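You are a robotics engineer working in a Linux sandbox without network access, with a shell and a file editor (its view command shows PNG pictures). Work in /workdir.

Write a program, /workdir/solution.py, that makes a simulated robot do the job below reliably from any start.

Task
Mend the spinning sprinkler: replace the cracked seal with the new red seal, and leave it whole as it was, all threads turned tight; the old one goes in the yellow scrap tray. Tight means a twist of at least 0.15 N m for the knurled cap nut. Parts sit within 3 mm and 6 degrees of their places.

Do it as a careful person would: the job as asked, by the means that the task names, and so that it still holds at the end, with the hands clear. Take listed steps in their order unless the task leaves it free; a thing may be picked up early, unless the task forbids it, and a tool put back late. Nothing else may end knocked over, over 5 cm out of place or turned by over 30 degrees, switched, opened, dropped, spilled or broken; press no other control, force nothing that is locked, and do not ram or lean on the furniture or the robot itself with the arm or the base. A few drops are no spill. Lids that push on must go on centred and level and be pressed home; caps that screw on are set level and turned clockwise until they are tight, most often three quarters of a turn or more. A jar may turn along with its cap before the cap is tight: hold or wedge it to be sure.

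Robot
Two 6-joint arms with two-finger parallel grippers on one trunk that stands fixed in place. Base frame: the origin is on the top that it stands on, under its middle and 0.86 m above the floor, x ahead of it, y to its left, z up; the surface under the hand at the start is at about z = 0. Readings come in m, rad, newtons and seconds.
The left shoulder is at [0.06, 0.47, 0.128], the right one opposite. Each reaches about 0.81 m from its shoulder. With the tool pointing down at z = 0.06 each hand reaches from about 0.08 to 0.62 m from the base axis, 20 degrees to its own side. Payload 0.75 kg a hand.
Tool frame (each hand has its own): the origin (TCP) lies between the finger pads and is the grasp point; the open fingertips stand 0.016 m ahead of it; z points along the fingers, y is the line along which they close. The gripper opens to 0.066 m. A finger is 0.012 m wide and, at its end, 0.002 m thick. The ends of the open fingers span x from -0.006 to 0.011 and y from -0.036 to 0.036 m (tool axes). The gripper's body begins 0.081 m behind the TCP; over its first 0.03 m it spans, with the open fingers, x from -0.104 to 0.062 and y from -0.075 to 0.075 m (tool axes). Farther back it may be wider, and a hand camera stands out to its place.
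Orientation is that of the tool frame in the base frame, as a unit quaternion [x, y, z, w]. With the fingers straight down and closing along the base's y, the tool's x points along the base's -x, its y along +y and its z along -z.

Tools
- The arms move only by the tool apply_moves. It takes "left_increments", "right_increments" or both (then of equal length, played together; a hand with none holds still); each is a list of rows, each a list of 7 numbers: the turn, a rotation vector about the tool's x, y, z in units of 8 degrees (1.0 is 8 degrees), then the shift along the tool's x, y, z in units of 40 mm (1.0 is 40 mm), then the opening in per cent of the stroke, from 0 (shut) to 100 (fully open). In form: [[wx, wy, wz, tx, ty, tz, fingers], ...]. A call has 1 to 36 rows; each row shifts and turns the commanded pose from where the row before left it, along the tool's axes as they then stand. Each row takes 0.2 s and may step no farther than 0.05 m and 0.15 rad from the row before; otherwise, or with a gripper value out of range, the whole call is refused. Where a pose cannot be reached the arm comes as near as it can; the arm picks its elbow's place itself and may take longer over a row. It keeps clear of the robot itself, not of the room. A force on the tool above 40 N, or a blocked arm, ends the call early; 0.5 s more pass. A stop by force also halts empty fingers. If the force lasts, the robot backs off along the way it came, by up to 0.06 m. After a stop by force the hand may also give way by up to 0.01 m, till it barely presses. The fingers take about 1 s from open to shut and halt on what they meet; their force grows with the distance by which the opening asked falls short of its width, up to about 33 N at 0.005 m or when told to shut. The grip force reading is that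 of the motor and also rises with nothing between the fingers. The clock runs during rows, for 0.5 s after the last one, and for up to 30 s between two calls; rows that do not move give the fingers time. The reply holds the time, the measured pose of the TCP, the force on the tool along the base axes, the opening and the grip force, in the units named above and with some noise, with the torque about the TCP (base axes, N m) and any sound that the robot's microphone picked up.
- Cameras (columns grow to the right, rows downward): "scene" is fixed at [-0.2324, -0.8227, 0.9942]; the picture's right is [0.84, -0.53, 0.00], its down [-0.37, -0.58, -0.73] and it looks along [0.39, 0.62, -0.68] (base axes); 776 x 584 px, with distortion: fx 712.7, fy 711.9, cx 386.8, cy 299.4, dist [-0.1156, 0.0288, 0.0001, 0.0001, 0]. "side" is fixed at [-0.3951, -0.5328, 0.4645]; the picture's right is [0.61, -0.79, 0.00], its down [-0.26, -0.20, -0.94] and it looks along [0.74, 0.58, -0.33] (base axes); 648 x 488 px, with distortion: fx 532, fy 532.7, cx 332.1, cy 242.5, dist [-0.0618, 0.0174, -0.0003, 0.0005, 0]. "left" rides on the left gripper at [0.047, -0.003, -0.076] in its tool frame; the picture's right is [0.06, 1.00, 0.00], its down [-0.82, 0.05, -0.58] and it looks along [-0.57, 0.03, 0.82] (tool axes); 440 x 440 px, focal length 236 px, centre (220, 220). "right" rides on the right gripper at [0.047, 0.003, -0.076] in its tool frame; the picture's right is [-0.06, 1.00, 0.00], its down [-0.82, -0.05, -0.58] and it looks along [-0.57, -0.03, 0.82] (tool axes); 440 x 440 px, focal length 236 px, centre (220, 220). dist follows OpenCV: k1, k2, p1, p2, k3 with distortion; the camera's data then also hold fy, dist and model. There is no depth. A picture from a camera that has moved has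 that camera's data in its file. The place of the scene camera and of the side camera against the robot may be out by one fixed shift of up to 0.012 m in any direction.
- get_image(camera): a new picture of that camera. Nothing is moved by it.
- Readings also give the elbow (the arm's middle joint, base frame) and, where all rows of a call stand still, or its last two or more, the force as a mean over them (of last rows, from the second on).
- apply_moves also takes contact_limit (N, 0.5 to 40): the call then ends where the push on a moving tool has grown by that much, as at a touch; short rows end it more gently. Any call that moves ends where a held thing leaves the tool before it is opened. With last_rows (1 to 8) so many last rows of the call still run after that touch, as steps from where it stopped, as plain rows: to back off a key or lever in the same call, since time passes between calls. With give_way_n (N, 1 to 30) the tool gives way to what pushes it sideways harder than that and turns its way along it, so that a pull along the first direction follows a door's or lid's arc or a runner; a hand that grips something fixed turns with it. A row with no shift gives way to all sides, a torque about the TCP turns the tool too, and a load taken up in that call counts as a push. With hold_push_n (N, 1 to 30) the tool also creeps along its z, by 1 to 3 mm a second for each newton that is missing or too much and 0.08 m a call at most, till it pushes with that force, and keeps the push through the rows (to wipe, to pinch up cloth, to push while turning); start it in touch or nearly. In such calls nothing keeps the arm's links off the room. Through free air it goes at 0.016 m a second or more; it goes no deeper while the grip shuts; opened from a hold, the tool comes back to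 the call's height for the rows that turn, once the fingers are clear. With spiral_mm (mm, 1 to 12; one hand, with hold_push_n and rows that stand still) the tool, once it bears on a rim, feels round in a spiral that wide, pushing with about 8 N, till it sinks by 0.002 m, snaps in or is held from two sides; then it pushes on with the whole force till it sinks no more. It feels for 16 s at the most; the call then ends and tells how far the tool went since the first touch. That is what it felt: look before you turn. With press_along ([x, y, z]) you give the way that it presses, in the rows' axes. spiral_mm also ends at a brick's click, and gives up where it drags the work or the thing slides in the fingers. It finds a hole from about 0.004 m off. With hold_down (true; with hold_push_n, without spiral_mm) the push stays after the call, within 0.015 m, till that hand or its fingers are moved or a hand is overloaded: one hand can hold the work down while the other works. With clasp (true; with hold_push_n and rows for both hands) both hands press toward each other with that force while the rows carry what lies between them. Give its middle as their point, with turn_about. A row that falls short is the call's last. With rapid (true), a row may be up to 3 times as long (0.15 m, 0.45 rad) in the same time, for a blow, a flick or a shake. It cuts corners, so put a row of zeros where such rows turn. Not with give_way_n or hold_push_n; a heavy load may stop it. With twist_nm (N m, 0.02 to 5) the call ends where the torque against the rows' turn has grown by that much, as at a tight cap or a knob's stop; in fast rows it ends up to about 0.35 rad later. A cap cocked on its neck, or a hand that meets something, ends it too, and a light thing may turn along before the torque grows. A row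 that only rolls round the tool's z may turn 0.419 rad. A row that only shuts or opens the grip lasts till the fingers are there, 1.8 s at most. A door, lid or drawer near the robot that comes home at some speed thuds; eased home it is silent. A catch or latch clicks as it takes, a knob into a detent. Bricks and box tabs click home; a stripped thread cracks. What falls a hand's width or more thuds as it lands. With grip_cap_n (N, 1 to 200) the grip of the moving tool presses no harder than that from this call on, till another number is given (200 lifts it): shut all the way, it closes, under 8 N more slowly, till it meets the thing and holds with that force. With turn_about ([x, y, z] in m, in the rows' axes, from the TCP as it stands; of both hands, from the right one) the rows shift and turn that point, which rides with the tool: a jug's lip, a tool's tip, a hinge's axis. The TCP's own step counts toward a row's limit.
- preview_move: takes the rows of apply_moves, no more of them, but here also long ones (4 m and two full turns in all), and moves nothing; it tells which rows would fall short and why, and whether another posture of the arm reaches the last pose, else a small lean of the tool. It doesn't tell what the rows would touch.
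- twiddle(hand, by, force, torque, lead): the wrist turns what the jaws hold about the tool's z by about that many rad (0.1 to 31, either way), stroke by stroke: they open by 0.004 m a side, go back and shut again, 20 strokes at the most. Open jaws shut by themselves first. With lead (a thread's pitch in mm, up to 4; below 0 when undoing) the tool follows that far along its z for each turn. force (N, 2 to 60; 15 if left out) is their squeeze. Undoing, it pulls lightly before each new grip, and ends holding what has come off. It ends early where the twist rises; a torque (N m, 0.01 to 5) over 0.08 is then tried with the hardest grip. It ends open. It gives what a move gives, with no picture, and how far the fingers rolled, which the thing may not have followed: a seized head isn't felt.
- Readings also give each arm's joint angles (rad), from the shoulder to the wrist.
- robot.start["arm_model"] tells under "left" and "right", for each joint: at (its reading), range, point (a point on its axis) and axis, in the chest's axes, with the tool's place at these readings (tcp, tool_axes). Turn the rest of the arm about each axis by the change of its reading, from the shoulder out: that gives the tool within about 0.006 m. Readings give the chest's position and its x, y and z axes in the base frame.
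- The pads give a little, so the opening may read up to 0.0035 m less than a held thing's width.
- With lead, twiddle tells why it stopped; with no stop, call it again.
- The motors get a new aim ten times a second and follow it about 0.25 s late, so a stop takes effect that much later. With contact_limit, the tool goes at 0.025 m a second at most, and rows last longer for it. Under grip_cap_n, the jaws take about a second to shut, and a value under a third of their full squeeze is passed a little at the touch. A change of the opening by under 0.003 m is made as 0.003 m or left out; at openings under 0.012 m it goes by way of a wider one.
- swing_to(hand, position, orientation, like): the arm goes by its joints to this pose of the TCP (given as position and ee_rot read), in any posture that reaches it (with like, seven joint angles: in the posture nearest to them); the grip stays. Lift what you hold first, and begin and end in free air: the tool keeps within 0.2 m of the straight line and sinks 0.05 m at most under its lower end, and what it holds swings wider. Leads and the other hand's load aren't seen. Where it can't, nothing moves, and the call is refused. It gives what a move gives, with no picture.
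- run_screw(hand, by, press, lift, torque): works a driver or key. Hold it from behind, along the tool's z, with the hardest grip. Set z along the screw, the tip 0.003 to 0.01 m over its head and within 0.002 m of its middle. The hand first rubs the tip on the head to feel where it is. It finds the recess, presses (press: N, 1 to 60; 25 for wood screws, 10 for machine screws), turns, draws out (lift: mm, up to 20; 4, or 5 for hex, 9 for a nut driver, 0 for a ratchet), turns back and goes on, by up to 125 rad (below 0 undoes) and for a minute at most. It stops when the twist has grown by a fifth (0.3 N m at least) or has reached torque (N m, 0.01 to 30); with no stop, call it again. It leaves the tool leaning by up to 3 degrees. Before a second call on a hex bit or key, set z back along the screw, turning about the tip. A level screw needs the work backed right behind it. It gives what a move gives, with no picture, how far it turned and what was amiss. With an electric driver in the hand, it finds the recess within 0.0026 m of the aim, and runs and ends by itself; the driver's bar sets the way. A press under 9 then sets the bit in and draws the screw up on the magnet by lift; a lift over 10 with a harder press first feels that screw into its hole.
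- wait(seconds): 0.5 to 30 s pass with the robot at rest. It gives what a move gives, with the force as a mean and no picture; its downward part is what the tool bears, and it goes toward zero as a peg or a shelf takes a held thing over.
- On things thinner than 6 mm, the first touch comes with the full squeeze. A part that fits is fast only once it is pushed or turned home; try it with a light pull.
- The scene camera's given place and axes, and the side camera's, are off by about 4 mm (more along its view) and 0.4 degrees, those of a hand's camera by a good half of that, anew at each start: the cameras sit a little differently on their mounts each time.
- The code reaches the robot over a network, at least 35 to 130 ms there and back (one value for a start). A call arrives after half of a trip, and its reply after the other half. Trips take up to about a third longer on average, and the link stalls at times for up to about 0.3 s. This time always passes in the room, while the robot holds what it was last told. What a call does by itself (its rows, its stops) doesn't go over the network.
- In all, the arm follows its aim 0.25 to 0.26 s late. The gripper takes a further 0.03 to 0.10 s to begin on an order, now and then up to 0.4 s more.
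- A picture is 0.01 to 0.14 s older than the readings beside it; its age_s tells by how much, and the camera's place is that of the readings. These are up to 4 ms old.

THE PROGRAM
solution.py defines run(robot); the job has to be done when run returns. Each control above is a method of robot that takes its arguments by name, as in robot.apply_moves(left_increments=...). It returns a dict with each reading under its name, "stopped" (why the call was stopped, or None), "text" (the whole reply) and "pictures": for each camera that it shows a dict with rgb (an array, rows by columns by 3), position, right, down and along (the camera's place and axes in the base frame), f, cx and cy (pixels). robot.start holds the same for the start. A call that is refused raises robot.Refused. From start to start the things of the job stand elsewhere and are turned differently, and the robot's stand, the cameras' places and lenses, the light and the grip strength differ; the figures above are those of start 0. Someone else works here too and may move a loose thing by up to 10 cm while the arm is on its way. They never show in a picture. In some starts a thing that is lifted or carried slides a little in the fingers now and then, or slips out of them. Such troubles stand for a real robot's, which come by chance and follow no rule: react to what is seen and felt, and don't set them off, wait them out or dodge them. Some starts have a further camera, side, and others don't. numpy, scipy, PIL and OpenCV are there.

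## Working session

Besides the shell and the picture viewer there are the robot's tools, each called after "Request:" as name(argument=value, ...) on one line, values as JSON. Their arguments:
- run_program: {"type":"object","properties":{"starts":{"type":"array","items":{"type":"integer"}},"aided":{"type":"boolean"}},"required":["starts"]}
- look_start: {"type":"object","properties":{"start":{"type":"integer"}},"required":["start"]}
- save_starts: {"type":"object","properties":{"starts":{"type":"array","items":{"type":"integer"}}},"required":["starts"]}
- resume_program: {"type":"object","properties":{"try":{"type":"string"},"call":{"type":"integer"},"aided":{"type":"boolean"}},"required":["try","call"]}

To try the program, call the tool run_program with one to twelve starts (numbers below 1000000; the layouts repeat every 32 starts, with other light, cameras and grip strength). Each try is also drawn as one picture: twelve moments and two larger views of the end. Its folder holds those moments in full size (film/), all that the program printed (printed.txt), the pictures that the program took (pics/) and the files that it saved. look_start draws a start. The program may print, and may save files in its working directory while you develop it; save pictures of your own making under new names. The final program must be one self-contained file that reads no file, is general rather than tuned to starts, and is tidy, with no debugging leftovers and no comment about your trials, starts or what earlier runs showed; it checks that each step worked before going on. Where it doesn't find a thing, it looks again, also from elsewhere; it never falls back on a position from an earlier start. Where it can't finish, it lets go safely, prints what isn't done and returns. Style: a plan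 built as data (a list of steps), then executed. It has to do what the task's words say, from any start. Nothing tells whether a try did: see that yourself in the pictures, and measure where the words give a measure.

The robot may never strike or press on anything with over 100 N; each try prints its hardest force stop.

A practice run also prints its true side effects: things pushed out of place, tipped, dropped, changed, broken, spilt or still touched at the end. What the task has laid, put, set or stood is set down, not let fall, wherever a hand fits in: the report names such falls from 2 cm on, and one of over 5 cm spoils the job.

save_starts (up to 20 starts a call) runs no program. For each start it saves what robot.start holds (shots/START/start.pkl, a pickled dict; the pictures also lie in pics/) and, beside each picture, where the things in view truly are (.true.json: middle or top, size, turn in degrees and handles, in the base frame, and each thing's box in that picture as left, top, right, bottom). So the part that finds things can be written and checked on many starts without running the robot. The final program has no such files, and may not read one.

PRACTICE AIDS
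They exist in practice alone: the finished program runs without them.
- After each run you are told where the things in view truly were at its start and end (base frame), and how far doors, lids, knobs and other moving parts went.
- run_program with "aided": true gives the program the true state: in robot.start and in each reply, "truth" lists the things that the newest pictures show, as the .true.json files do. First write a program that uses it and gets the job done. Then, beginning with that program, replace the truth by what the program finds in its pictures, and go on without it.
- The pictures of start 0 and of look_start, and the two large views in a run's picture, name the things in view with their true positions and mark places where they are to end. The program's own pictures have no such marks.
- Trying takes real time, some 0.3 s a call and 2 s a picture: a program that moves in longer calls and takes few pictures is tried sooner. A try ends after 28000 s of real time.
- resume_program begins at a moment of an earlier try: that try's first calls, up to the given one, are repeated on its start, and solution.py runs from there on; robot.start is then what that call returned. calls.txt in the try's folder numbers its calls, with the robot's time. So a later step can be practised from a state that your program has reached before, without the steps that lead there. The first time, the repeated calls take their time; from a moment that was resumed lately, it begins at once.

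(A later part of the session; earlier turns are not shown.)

Request:
run_program(starts=[224,225,226,227,228,229,230,231,236,238,245,250], aided=false)

```text
start 224: the program ran to its end; ended at 622 s after 421 calls; force stops 0; side effects: none; picture: runs/041_start224/film.png
truly, at the start (base frame, m): sprinkler foot middle [0.227, -0.047, 0.073], turned -63.0 degrees; red seal middle [0.211, 0.13, 0.011], turned -109.0 degrees; sprinkler rotor middle [0.214, -0.052, 0.125], turned -63.0 degrees; knurled cap nut middle [0.222, -0.05, 0.149], turned -63.0 degrees; cracked seal middle [0.222, -0.05, 0.077], turned -63.0 degrees; yellow scrap tray top [0.262, -0.247, 0.004], turned -47.0 degrees; yellow scrap tray middle [0.262, -0.247, 0.014], turned -47.0 degrees; spares dish middle [0.211, 0.13, 0.004], turned -109.0 degrees; sprinkler leaflet middle [0.606, -0.229, 0.133], turned -105.0 degrees
truly, at the end (base frame, m): sprinkler foot middle [0.227, -0.047, 0.073], turned -63.0 degrees; red seal middle [0.222, -0.049, 0.077], turned -127.0 degrees; sprinkler rotor middle [0.214, -0.051, 0.125], turned -63.0 degrees; knurled cap nut middle [0.222, -0.049, 0.149], turned -143.0 degrees; cracked seal middle [0.262, -0.248, 0.011], turned -94.0 degrees; yellow scrap tray top [0.262, -0.247, 0.004], turned -47.0 degrees; yellow scrap tray middle [0.262, -0.247, 0.014], turned -47.0 degrees; spares dish middle [0.211, 0.13, 0.004], turned -109.0 degrees; sprinkler leaflet middle [0.606, -0.229, 0.133], turned -105.0 degrees
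The sprinkler is mended.

start 225: the program ran to its end; ended at 666 s after 464 calls; force stops 0; side effects: none; picture: runs/041_start225/film.png
truly, at the start (base frame, m): sprinkler foot middle [0.204, -0.055, 0.073], turned -91.0 degrees; red seal middle [0.104, 0.095, 0.011], turned -83.0 degrees; sprinkler rotor middle [0.191, -0.053, 0.125], turned -91.0 degrees; knurled cap nut middle [0.199, -0.055, 0.149], turned -91.0 degrees; cracked seal middle [0.199, -0.055, 0.077], turned -91.0 degrees; yellow scrap tray top [0.204, -0.224, 0.004], turned -59.0 degrees; sprinkler leaflet middle [0.469, -0.332, 0.133], turned -75.0 degrees; yellow scrap tray middle [0.204, -0.224, 0.014], turned -59.0 degrees
truly, at the end (base frame, m): sprinkler foot middle [0.204, -0.055, 0.073], turned -91.0 degrees; red seal middle [0.199, -0.055, 0.077], turned -94.0 degrees; sprinkler rotor middle [0.191, -0.053, 0.125], turned -91.0 degrees; knurled cap nut middle [0.199, -0.055, 0.149], turned 144.0 degrees; cracked seal middle [0.205, -0.227, 0.011], turned -94.0 degrees; yellow scrap tray top [0.204, -0.224, 0.004], turned -59.0 degrees; sprinkler leaflet middle [0.469, -0.332, 0.133], turned -75.0 degrees; yellow scrap tray middle [0.204, -0.224, 0.014], turned -59.0 degrees
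The sprinkler is mended.

start 226: the program ran to its end; ended at 809 s after 546 calls; force stops 0; side effects: none; picture: runs/041_start226/film.png
truly, at the start (base frame, m): sprinkler foot middle [0.144, -0.047, 0.073], turned -84.0 degrees; red seal middle [0.208, 0.166, 0.011], turned -78.0 degrees; sprinkler rotor middle [0.13, -0.047, 0.125], turned -84.0 degrees; knurled cap nut middle [0.138, -0.047, 0.149], turned -84.0 degrees; cracked seal middle [0.138, -0.047, 0.077], turned -84.0 degrees; yellow scrap tray top [0.258, -0.253, 0.004], turned -93.0 degrees; sprinkler leaflet middle [0.441, -0.157, 0.133], turned -92.0 degrees; yellow scrap tray middle [0.258, -0.253, 0.014], turned -93.0 degrees
truly, at the end (base frame, m): sprinkler foot middle [0.144, -0.047, 0.073], turned -84.0 degrees; red seal middle [0.138, -0.048, 0.077], turned -72.0 degrees; sprinkler rotor middle [0.13, -0.046, 0.125], turned -83.0 degrees; knurled cap nut middle [0.138, -0.047, 0.149], turned 40.0 degrees; cracked seal middle [0.259, -0.253, 0.011], turned -26.0 degrees; yellow scrap tray top [0.258, -0.253, 0.004], turned -93.0 degrees; yellow scrap tray middle [0.258, -0.253, 0.014], turned -93.0 degrees; sprinkler leaflet middle [0.448, -0.151, 0.133], turned -90.0 degrees; spares dish middle [0.208, 0.166, 0.004], turned -78.0 degrees
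screw the cap nut tight: the right arm was stopped: stopped in row 4 (right hand): the held thing left the tool; the commanded pose is now the measured one
The sprinkler is mended.

start 227: the program ran to its end; ended at 620 s after 423 calls; force stops 0; side effects: none; picture: runs/041_start227/film.png
truly, at the start (base frame, m): sprinkler foot middle [0.192, -0.023, 0.073], turned -94.0 degrees; red seal middle [0.154, 0.151, 0.011], turned -106.0 degrees; sprinkler rotor middle [0.178, -0.02, 0.125], turned -94.0 degrees; knurled cap nut middle [0.186, -0.022, 0.149], turned -94.0 degrees; cracked seal middle [0.186, -0.022, 0.077], turned -94.0 degrees; yellow scrap tray top [0.222, -0.249, 0.004], turned -109.0 degrees; sprinkler leaflet middle [0.464, -0.111, 0.133], turned -84.0 degrees; yellow scrap tray middle [0.222, -0.249, 0.014], turned -109.0 degrees; spares dish middle [0.154, 0.151, 0.004], turned -106.0 degrees
truly, at the end (base frame, m): sprinkler foot middle [0.194, -0.026, 0.073], turned -98.0 degrees; red seal middle [0.189, -0.025, 0.077], turned -106.0 degrees; sprinkler rotor middle [0.181, -0.023, 0.125], turned -97.0 degrees; knurled cap nut middle [0.189, -0.025, 0.149], turned 172.0 degrees; cracked seal middle [0.218, -0.248, 0.011], turned -84.0 degrees; yellow scrap tray top [0.223, -0.249, 0.004], turned -109.0 degrees; yellow scrap tray middle [0.223, -0.249, 0.014], turned -109.0 degrees; spares dish middle [0.154, 0.151, 0.004], turned -106.0 degrees; sprinkler leaflet middle [0.464, -0.111, 0.133], turned -84.0 degrees
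The sprinkler is mended.

start 228: the program ran to its end; ended at 714 s after 505 calls; force stops 0; side effects: none; picture: runs/041_start228/film.png
truly, at the start (base frame, m): sprinkler foot middle [0.33, -0.039, 0.073], turned -105.0 degrees; red seal middle [0.145, 0.05, 0.011], turned -116.0 degrees; sprinkler rotor middle [0.318, -0.034, 0.125], turned -105.0 degrees; knurled cap nut middle [0.325, -0.037, 0.149], turned -105.0 degrees; cracked seal middle [0.325, -0.037, 0.077], turned -105.0 degrees; yellow scrap tray top [0.229, -0.224, 0.004], turned -116.0 degrees; yellow scrap tray middle [0.229, -0.224, 0.014], turned -116.0 degrees; spares dish middle [0.145, 0.05, 0.004], turned -116.0 degrees; sprinkler leaflet middle [0.611, -0.139, 0.133], turned -91.0 degrees
truly, at the end (base frame, m): sprinkler foot middle [0.331, -0.038, 0.073], turned -105.0 degrees; red seal middle [0.326, -0.037, 0.077], turned -144.0 degrees; sprinkler rotor middle [0.318, -0.033, 0.125], turned -104.0 degrees; knurled cap nut middle [0.325, -0.037, 0.149], turned 174.0 degrees; cracked seal middle [0.228, -0.225, 0.011], turned -100.0 degrees; yellow scrap tray top [0.229, -0.224, 0.004], turned -116.0 degrees; yellow scrap tray middle [0.229, -0.224, 0.014], turned -116.0 degrees
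fit the red seal: the red seal catches on the spindle
The sprinkler is mended.

start 229: the program ran to its end; ended at 646 s after 413 calls; force stops 0; side effects: none; picture: runs/041_start229/film.png
truly, at the start (base frame, m): sprinkler foot middle [0.172, -0.038, 0.073], turned -81.0 degrees; red seal middle [0.154, 0.169, 0.011], turned -70.0 degrees; sprinkler rotor middle [0.159, -0.038, 0.125], turned -81.0 degrees; knurled cap nut middle [0.167, -0.039, 0.149], turned -81.0 degrees; cracked seal middle [0.167, -0.039, 0.077], turned -81.0 degrees; yellow scrap tray top [0.16, -0.2, 0.004], turned -92.0 degrees; sprinkler leaflet middle [0.502, -0.149, 0.133], turned -111.0 degrees; yellow scrap tray middle [0.16, -0.2, 0.014], turned -92.0 degrees
truly, at the end (base frame, m): sprinkler foot middle [0.172, -0.037, 0.073], turned -81.0 degrees; red seal middle [0.167, -0.038, 0.077], turned -54.0 degrees; sprinkler rotor middle [0.159, -0.038, 0.125], turned -81.0 degrees; knurled cap nut middle [0.167, -0.038, 0.149], turned -154.0 degrees; cracked seal middle [0.158, -0.202, 0.011], turned -79.0 degrees; yellow scrap tray top [0.16, -0.2, 0.004], turned -92.0 degrees; yellow scrap tray middle [0.16, -0.2, 0.014], turned -92.0 degrees; spares dish middle [0.154, 0.169, 0.004], turned -70.0 degrees; sprinkler leaflet middle [0.502, -0.149, 0.133], turned -111.0 degrees
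The sprinkler is mended.

start 230: the program ran to its end; ended at 660 s after 430 calls; force stops 0; side effects: none; picture: runs/041_start230/film.png
truly, at the start (base frame, m): sprinkler foot middle [0.175, -0.053, 0.073], turned -74.0 degrees; red seal middle [0.228, 0.131, 0.011], turned -90.0 degrees; sprinkler rotor middle [0.162, -0.056, 0.125], turned -74.0 degrees; knurled cap nut middle [0.17, -0.055, 0.149], turned -74.0 degrees; cracked seal middle [0.17, -0.055, 0.077], turned -74.0 degrees; yellow scrap tray top [0.175, -0.267, 0.004], turned -54.0 degrees; sprinkler leaflet middle [0.438, -0.153, 0.133], turned -103.0 degrees; spares dish middle [0.228, 0.131, 0.004], turned -90.0 degrees; yellow scrap tray middle [0.175, -0.267, 0.014], turned -54.0 degrees
truly, at the end (base frame, m): sprinkler foot middle [0.175, -0.053, 0.073], turned -74.0 degrees; red seal middle [0.169, -0.055, 0.077], turned -122.0 degrees; sprinkler rotor middle [0.161, -0.055, 0.125], turned -74.0 degrees; knurled cap nut middle [0.169, -0.055, 0.149], turned -162.0 degrees; cracked seal middle [0.174, -0.267, 0.011], turned -87.0 degrees; yellow scrap tray top [0.175, -0.266, 0.004], turned -54.0 degrees; yellow scrap tray middle [0.175, -0.266, 0.014], turned -54.0 degrees; sprinkler leaflet middle [0.438, -0.153, 0.133], turned -103.0 degrees; spares dish middle [0.227, 0.13, 0.004], turned -90.0 degrees
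The sprinkler is mended.

start 231: the program ran to its end; ended at 648 s after 431 calls; force stops 0; side effects: none; picture: runs/041_start231/film.png
truly, at the start (base frame, m): sprinkler foot middle [0.193, -0.045, 0.073], turned -81.0 degrees; red seal middle [0.191, 0.155, 0.011], turned -55.0 degrees; sprinkler rotor middle [0.18, -0.046, 0.125], turned -81.0 degrees; knurled cap nut middle [0.188, -0.046, 0.149], turned -81.0 degrees; cracked seal middle [0.188, -0.046, 0.077], turned -81.0 degrees; yellow scrap tray top [0.227, -0.238, 0.004], turned -74.0 degrees; sprinkler leaflet middle [0.459, -0.275, 0.133], turned -84.0 degrees; yellow scrap tray middle [0.227, -0.238, 0.014], turned -74.0 degrees; spares dish middle [0.191, 0.155, 0.004], turned -55.0 degrees
truly, at the end (base frame, m): sprinkler foot middle [0.194, -0.044, 0.073], turned -81.0 degrees; red seal middle [0.188, -0.045, 0.077], turned -47.0 degrees; sprinkler rotor middle [0.18, -0.044, 0.125], turned -81.0 degrees; knurled cap nut middle [0.188, -0.045, 0.149], turned -179.0 degrees; cracked seal middle [0.225, -0.235, 0.011], turned -99.0 degrees; yellow scrap tray top [0.227, -0.237, 0.004], turned -74.0 degrees; sprinkler leaflet middle [0.459, -0.275, 0.133], turned -84.0 degrees; yellow scrap tray middle [0.227, -0.237, 0.014], turned -74.0 degrees; spares dish middle [0.192, 0.155, 0.004], turned -55.0 degrees
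put the rotor back: the rotor is no longer where it was
The sprinkler is mended.

start 236: the program ran to its end; ended at 615 s after 416 calls; force stops 0; side effects: none; picture: runs/041_start236/film.png
truly, at the start (base frame, m): sprinkler foot middle [0.222, -0.088, 0.073], turned -83.0 degrees; red seal middle [0.134, 0.077, 0.011], turned -89.0 degrees; sprinkler rotor middle [0.209, -0.088, 0.125], turned -83.0 degrees; knurled cap nut middle [0.217, -0.089, 0.149], turned -83.0 degrees; cracked seal middle [0.217, -0.089, 0.077], turned -83.0 degrees; yellow scrap tray top [0.218, -0.272, 0.004], turned -84.0 degrees; sprinkler leaflet middle [0.454, -0.372, 0.133], turned -84.0 degrees; yellow scrap tray middle [0.218, -0.272, 0.014], turned -84.0 degrees
truly, at the end (base frame, m): sprinkler foot middle [0.222, -0.087, 0.073], turned -85.0 degrees; red seal middle [0.216, -0.088, 0.077], turned -106.0 degrees; sprinkler rotor middle [0.208, -0.087, 0.125], turned -85.0 degrees; knurled cap nut middle [0.216, -0.088, 0.149], turned -166.0 degrees; cracked seal middle [0.219, -0.274, 0.011], turned -100.0 degrees; yellow scrap tray top [0.218, -0.272, 0.004], turned -84.0 degrees; sprinkler leaflet middle [0.454, -0.372, 0.133], turned -84.0 degrees; yellow scrap tray middle [0.218, -0.272, 0.014], turned -84.0 degrees
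The sprinkler is mended.

start 238: the program ran to its end; ended at 671 s after 441 calls; force stops 0; side effects: none; picture: runs/041_start238/film.png
truly, at the start (base frame, m): sprinkler foot middle [0.282, -0.01, 0.073], turned -89.0 degrees; red seal middle [0.208, 0.142, 0.011], turned -62.0 degrees; sprinkler rotor middle [0.269, -0.009, 0.125], turned -89.0 degrees; knurled cap nut middle [0.277, -0.01, 0.149], turned -89.0 degrees; cracked seal middle [0.277, -0.01, 0.077], turned -89.0 degrees; yellow scrap tray top [0.224, -0.254, 0.004], turned -112.0 degrees; spares dish middle [0.208, 0.142, 0.004], turned -62.0 degrees; yellow scrap tray middle [0.224, -0.254, 0.014], turned -112.0 degrees; sprinkler leaflet middle [0.608, -0.211, 0.133], turned -96.0 degrees
truly, at the end (base frame, m): sprinkler foot middle [0.281, -0.01, 0.073], turned -89.0 degrees; red seal middle [0.276, -0.011, 0.077], turned -67.0 degrees; sprinkler rotor middle [0.268, -0.009, 0.125], turned -87.0 degrees; knurled cap nut middle [0.276, -0.01, 0.149], turned 79.0 degrees; cracked seal middle [0.223, -0.257, 0.011], turned -100.0 degrees; yellow scrap tray top [0.224, -0.254, 0.004], turned -112.0 degrees; yellow scrap tray middle [0.224, -0.254, 0.014], turned -112.0 degrees; spares dish middle [0.207, 0.141, 0.004], turned -62.0 degrees; sprinkler leaflet middle [0.608, -0.211, 0.133], turned -96.0 degrees
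The sprinkler is mended.

start 245: the program ran to its end; ended at 725 s after 482 calls; force stops 0; side effects: none; picture: runs/041_start245/film.png
truly, at the start (base frame, m): sprinkler foot middle [0.164, 0.037, 0.073], turned 73.0 degrees; red seal middle [0.101, -0.146, 0.011], turned 84.0 degrees; sprinkler rotor middle [0.176, 0.032, 0.125], turned 73.0 degrees; knurled cap nut middle [0.169, 0.036, 0.149], turned 73.0 degrees; cracked seal middle [0.169, 0.036, 0.077], turned 73.0 degrees; yellow scrap tray top [0.002, 0.215, 0.004], turned 99.0 degrees; yellow scrap tray middle [0.002, 0.215, 0.014], turned 99.0 degrees
truly, at the end (base frame, m): sprinkler foot middle [0.165, 0.038, 0.073], turned 74.0 degrees; red seal middle [0.17, 0.036, 0.077], turned 125.0 degrees; sprinkler rotor middle [0.178, 0.033, 0.125], turned 74.0 degrees; knurled cap nut middle [0.17, 0.037, 0.149], turned 2.0 degrees; cracked seal middle [0.001, 0.214, 0.011], turned 143.0 degrees; yellow scrap tray top [0.002, 0.215, 0.004], turned 99.0 degrees; spares dish middle [0.101, -0.146, 0.004], turned 84.0 degrees; yellow scrap tray middle [0.002, 0.215, 0.014], turned 99.0 degrees
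screw the cap nut tight: the fingers missed the cap nut
The sprinkler is mended.

start 250: the program ran to its end; ended at 689 s after 463 calls; force stops 0; side effects: none; picture: runs/041_start250/film.png
truly, at the start (base frame, m): sprinkler foot middle [0.203, 0.041, 0.073], turned 116.0 degrees; red seal middle [0.226, -0.126, 0.011], turned 101.0 degrees; sprinkler rotor middle [0.216, 0.046, 0.125], turned 116.0 degrees; knurled cap nut middle [0.208, 0.044, 0.149], turned 116.0 degrees; cracked seal middle [0.208, 0.044, 0.077], turned 116.0 degrees; yellow scrap tray top [0.198, 0.232, 0.004], turned 85.0 degrees; yellow scrap tray middle [0.198, 0.232, 0.014], turned 85.0 degrees; spares dish middle [0.226, -0.126, 0.004], turned 101.0 degrees
truly, at the end (base frame, m): sprinkler foot middle [0.203, 0.042, 0.073], turned 116.0 degrees; red seal middle [0.207, 0.044, 0.077], turned 117.0 degrees; sprinkler rotor middle [0.216, 0.046, 0.125], turned 116.0 degrees; knurled cap nut middle [0.208, 0.044, 0.149], turned 17.0 degrees; cracked seal middle [0.198, 0.228, 0.011], turned 155.0 degrees; yellow scrap tray top [0.199, 0.231, 0.004], turned 85.0 degrees; yellow scrap tray middle [0.199, 0.231, 0.014], turned 85.0 degrees; spares dish middle [0.226, -0.125, 0.004], turned 101.0 degrees
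put the rotor back: the rotor sits askew in the fingers
put the rotor back: the left arm was stopped: stopped in row 1 (left hand): the held thing left the tool; the commanded pose is now the measured one
The sprinkler is mended.
```

```bash
cd /workdir && cp solution.py final_041.py && cp -r src src_041
```

```text
(no output)
```

```bash
cd /workdir && python3 - <<'E'
import cv2,glob,numpy as np
num=lambda f:int(f.split('/')[-1].split('_')[0])
fs=sorted(glob.glob('runs/041_start245/pics/*_left.png'),key=num)[-20:]
ims=[]
for f in fs:
    im=cv2.resize(cv2.imread(f)[70:310,100:340],(270,270),interpolation=cv2.INTER_CUBIC);cv2.putText(im,str(num(f)),(3,14),0,0.5,(0,255,0),1);ims.append(im)
cv2.imwrite('v.png',np.vstack([np.hstack(ims[i:i+5]) for i in range(0,20,5)]))
rows=[]
for k in (0,-1):
    rows.append(np.hstack([cv2.resize(cv2.imread(sorted(glob.glob(f'runs/041_start{s}/film/*.png'))[k]),(400,300),interpolation=cv2.INTER_AREA) for s in (228,245,250)]))
cv2.imwrite('v2.png',np.vstack(rows))
E
```

```text
(no output)
```

View /workdir/v.png

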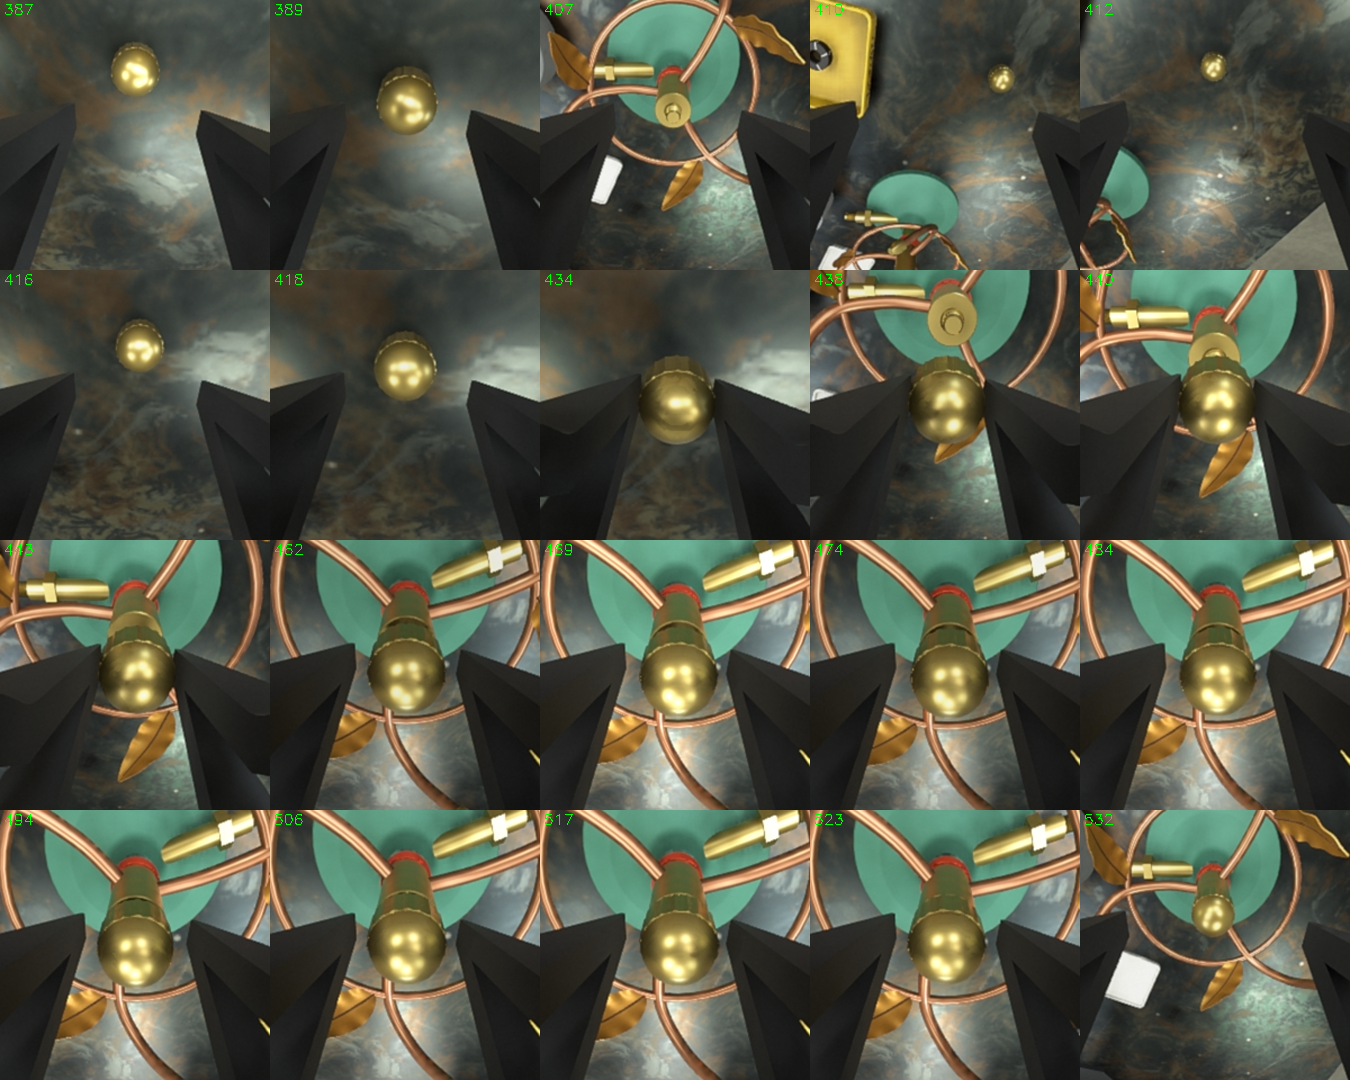

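View /workdir/v2.png

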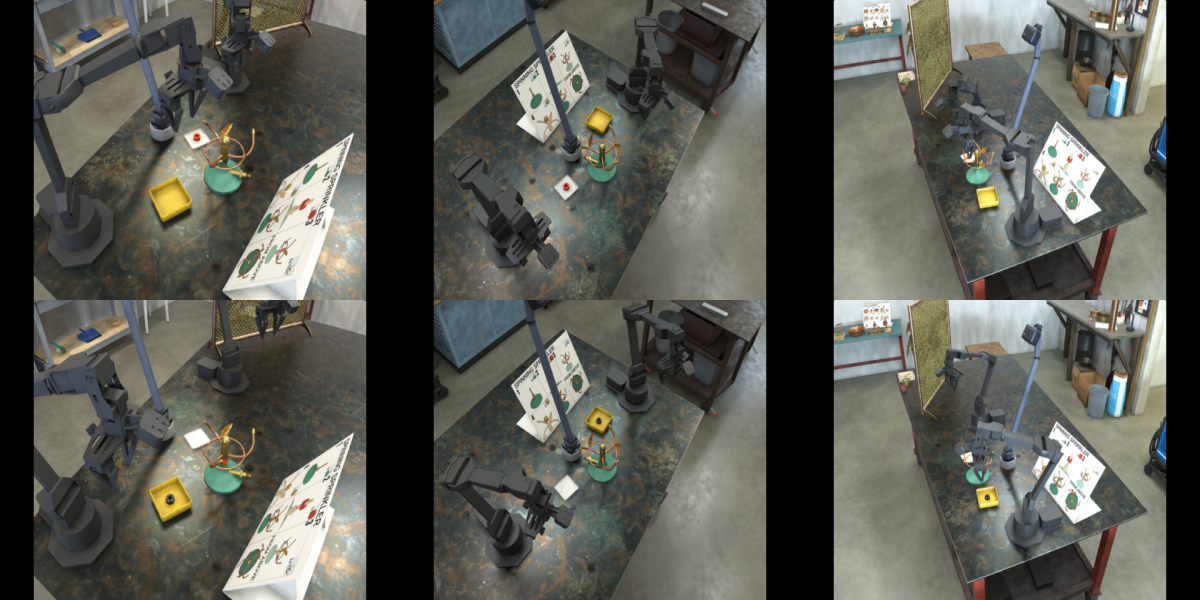

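```bash
cd /workdir && cmp solution.py runs/041_start250/solution.py && echo same_as_last_run; grep -c "dbg\|np.save\|open(\|pickle\|truth\|INJ" solution.py; awk 'length>100' solution.py | wc -l; grep -n -i "trial\|start [0-9]\|earlier run" solution.py; wc -l solution.py
```

```text
same_as_last_run
0
0
1690 solution.py
```

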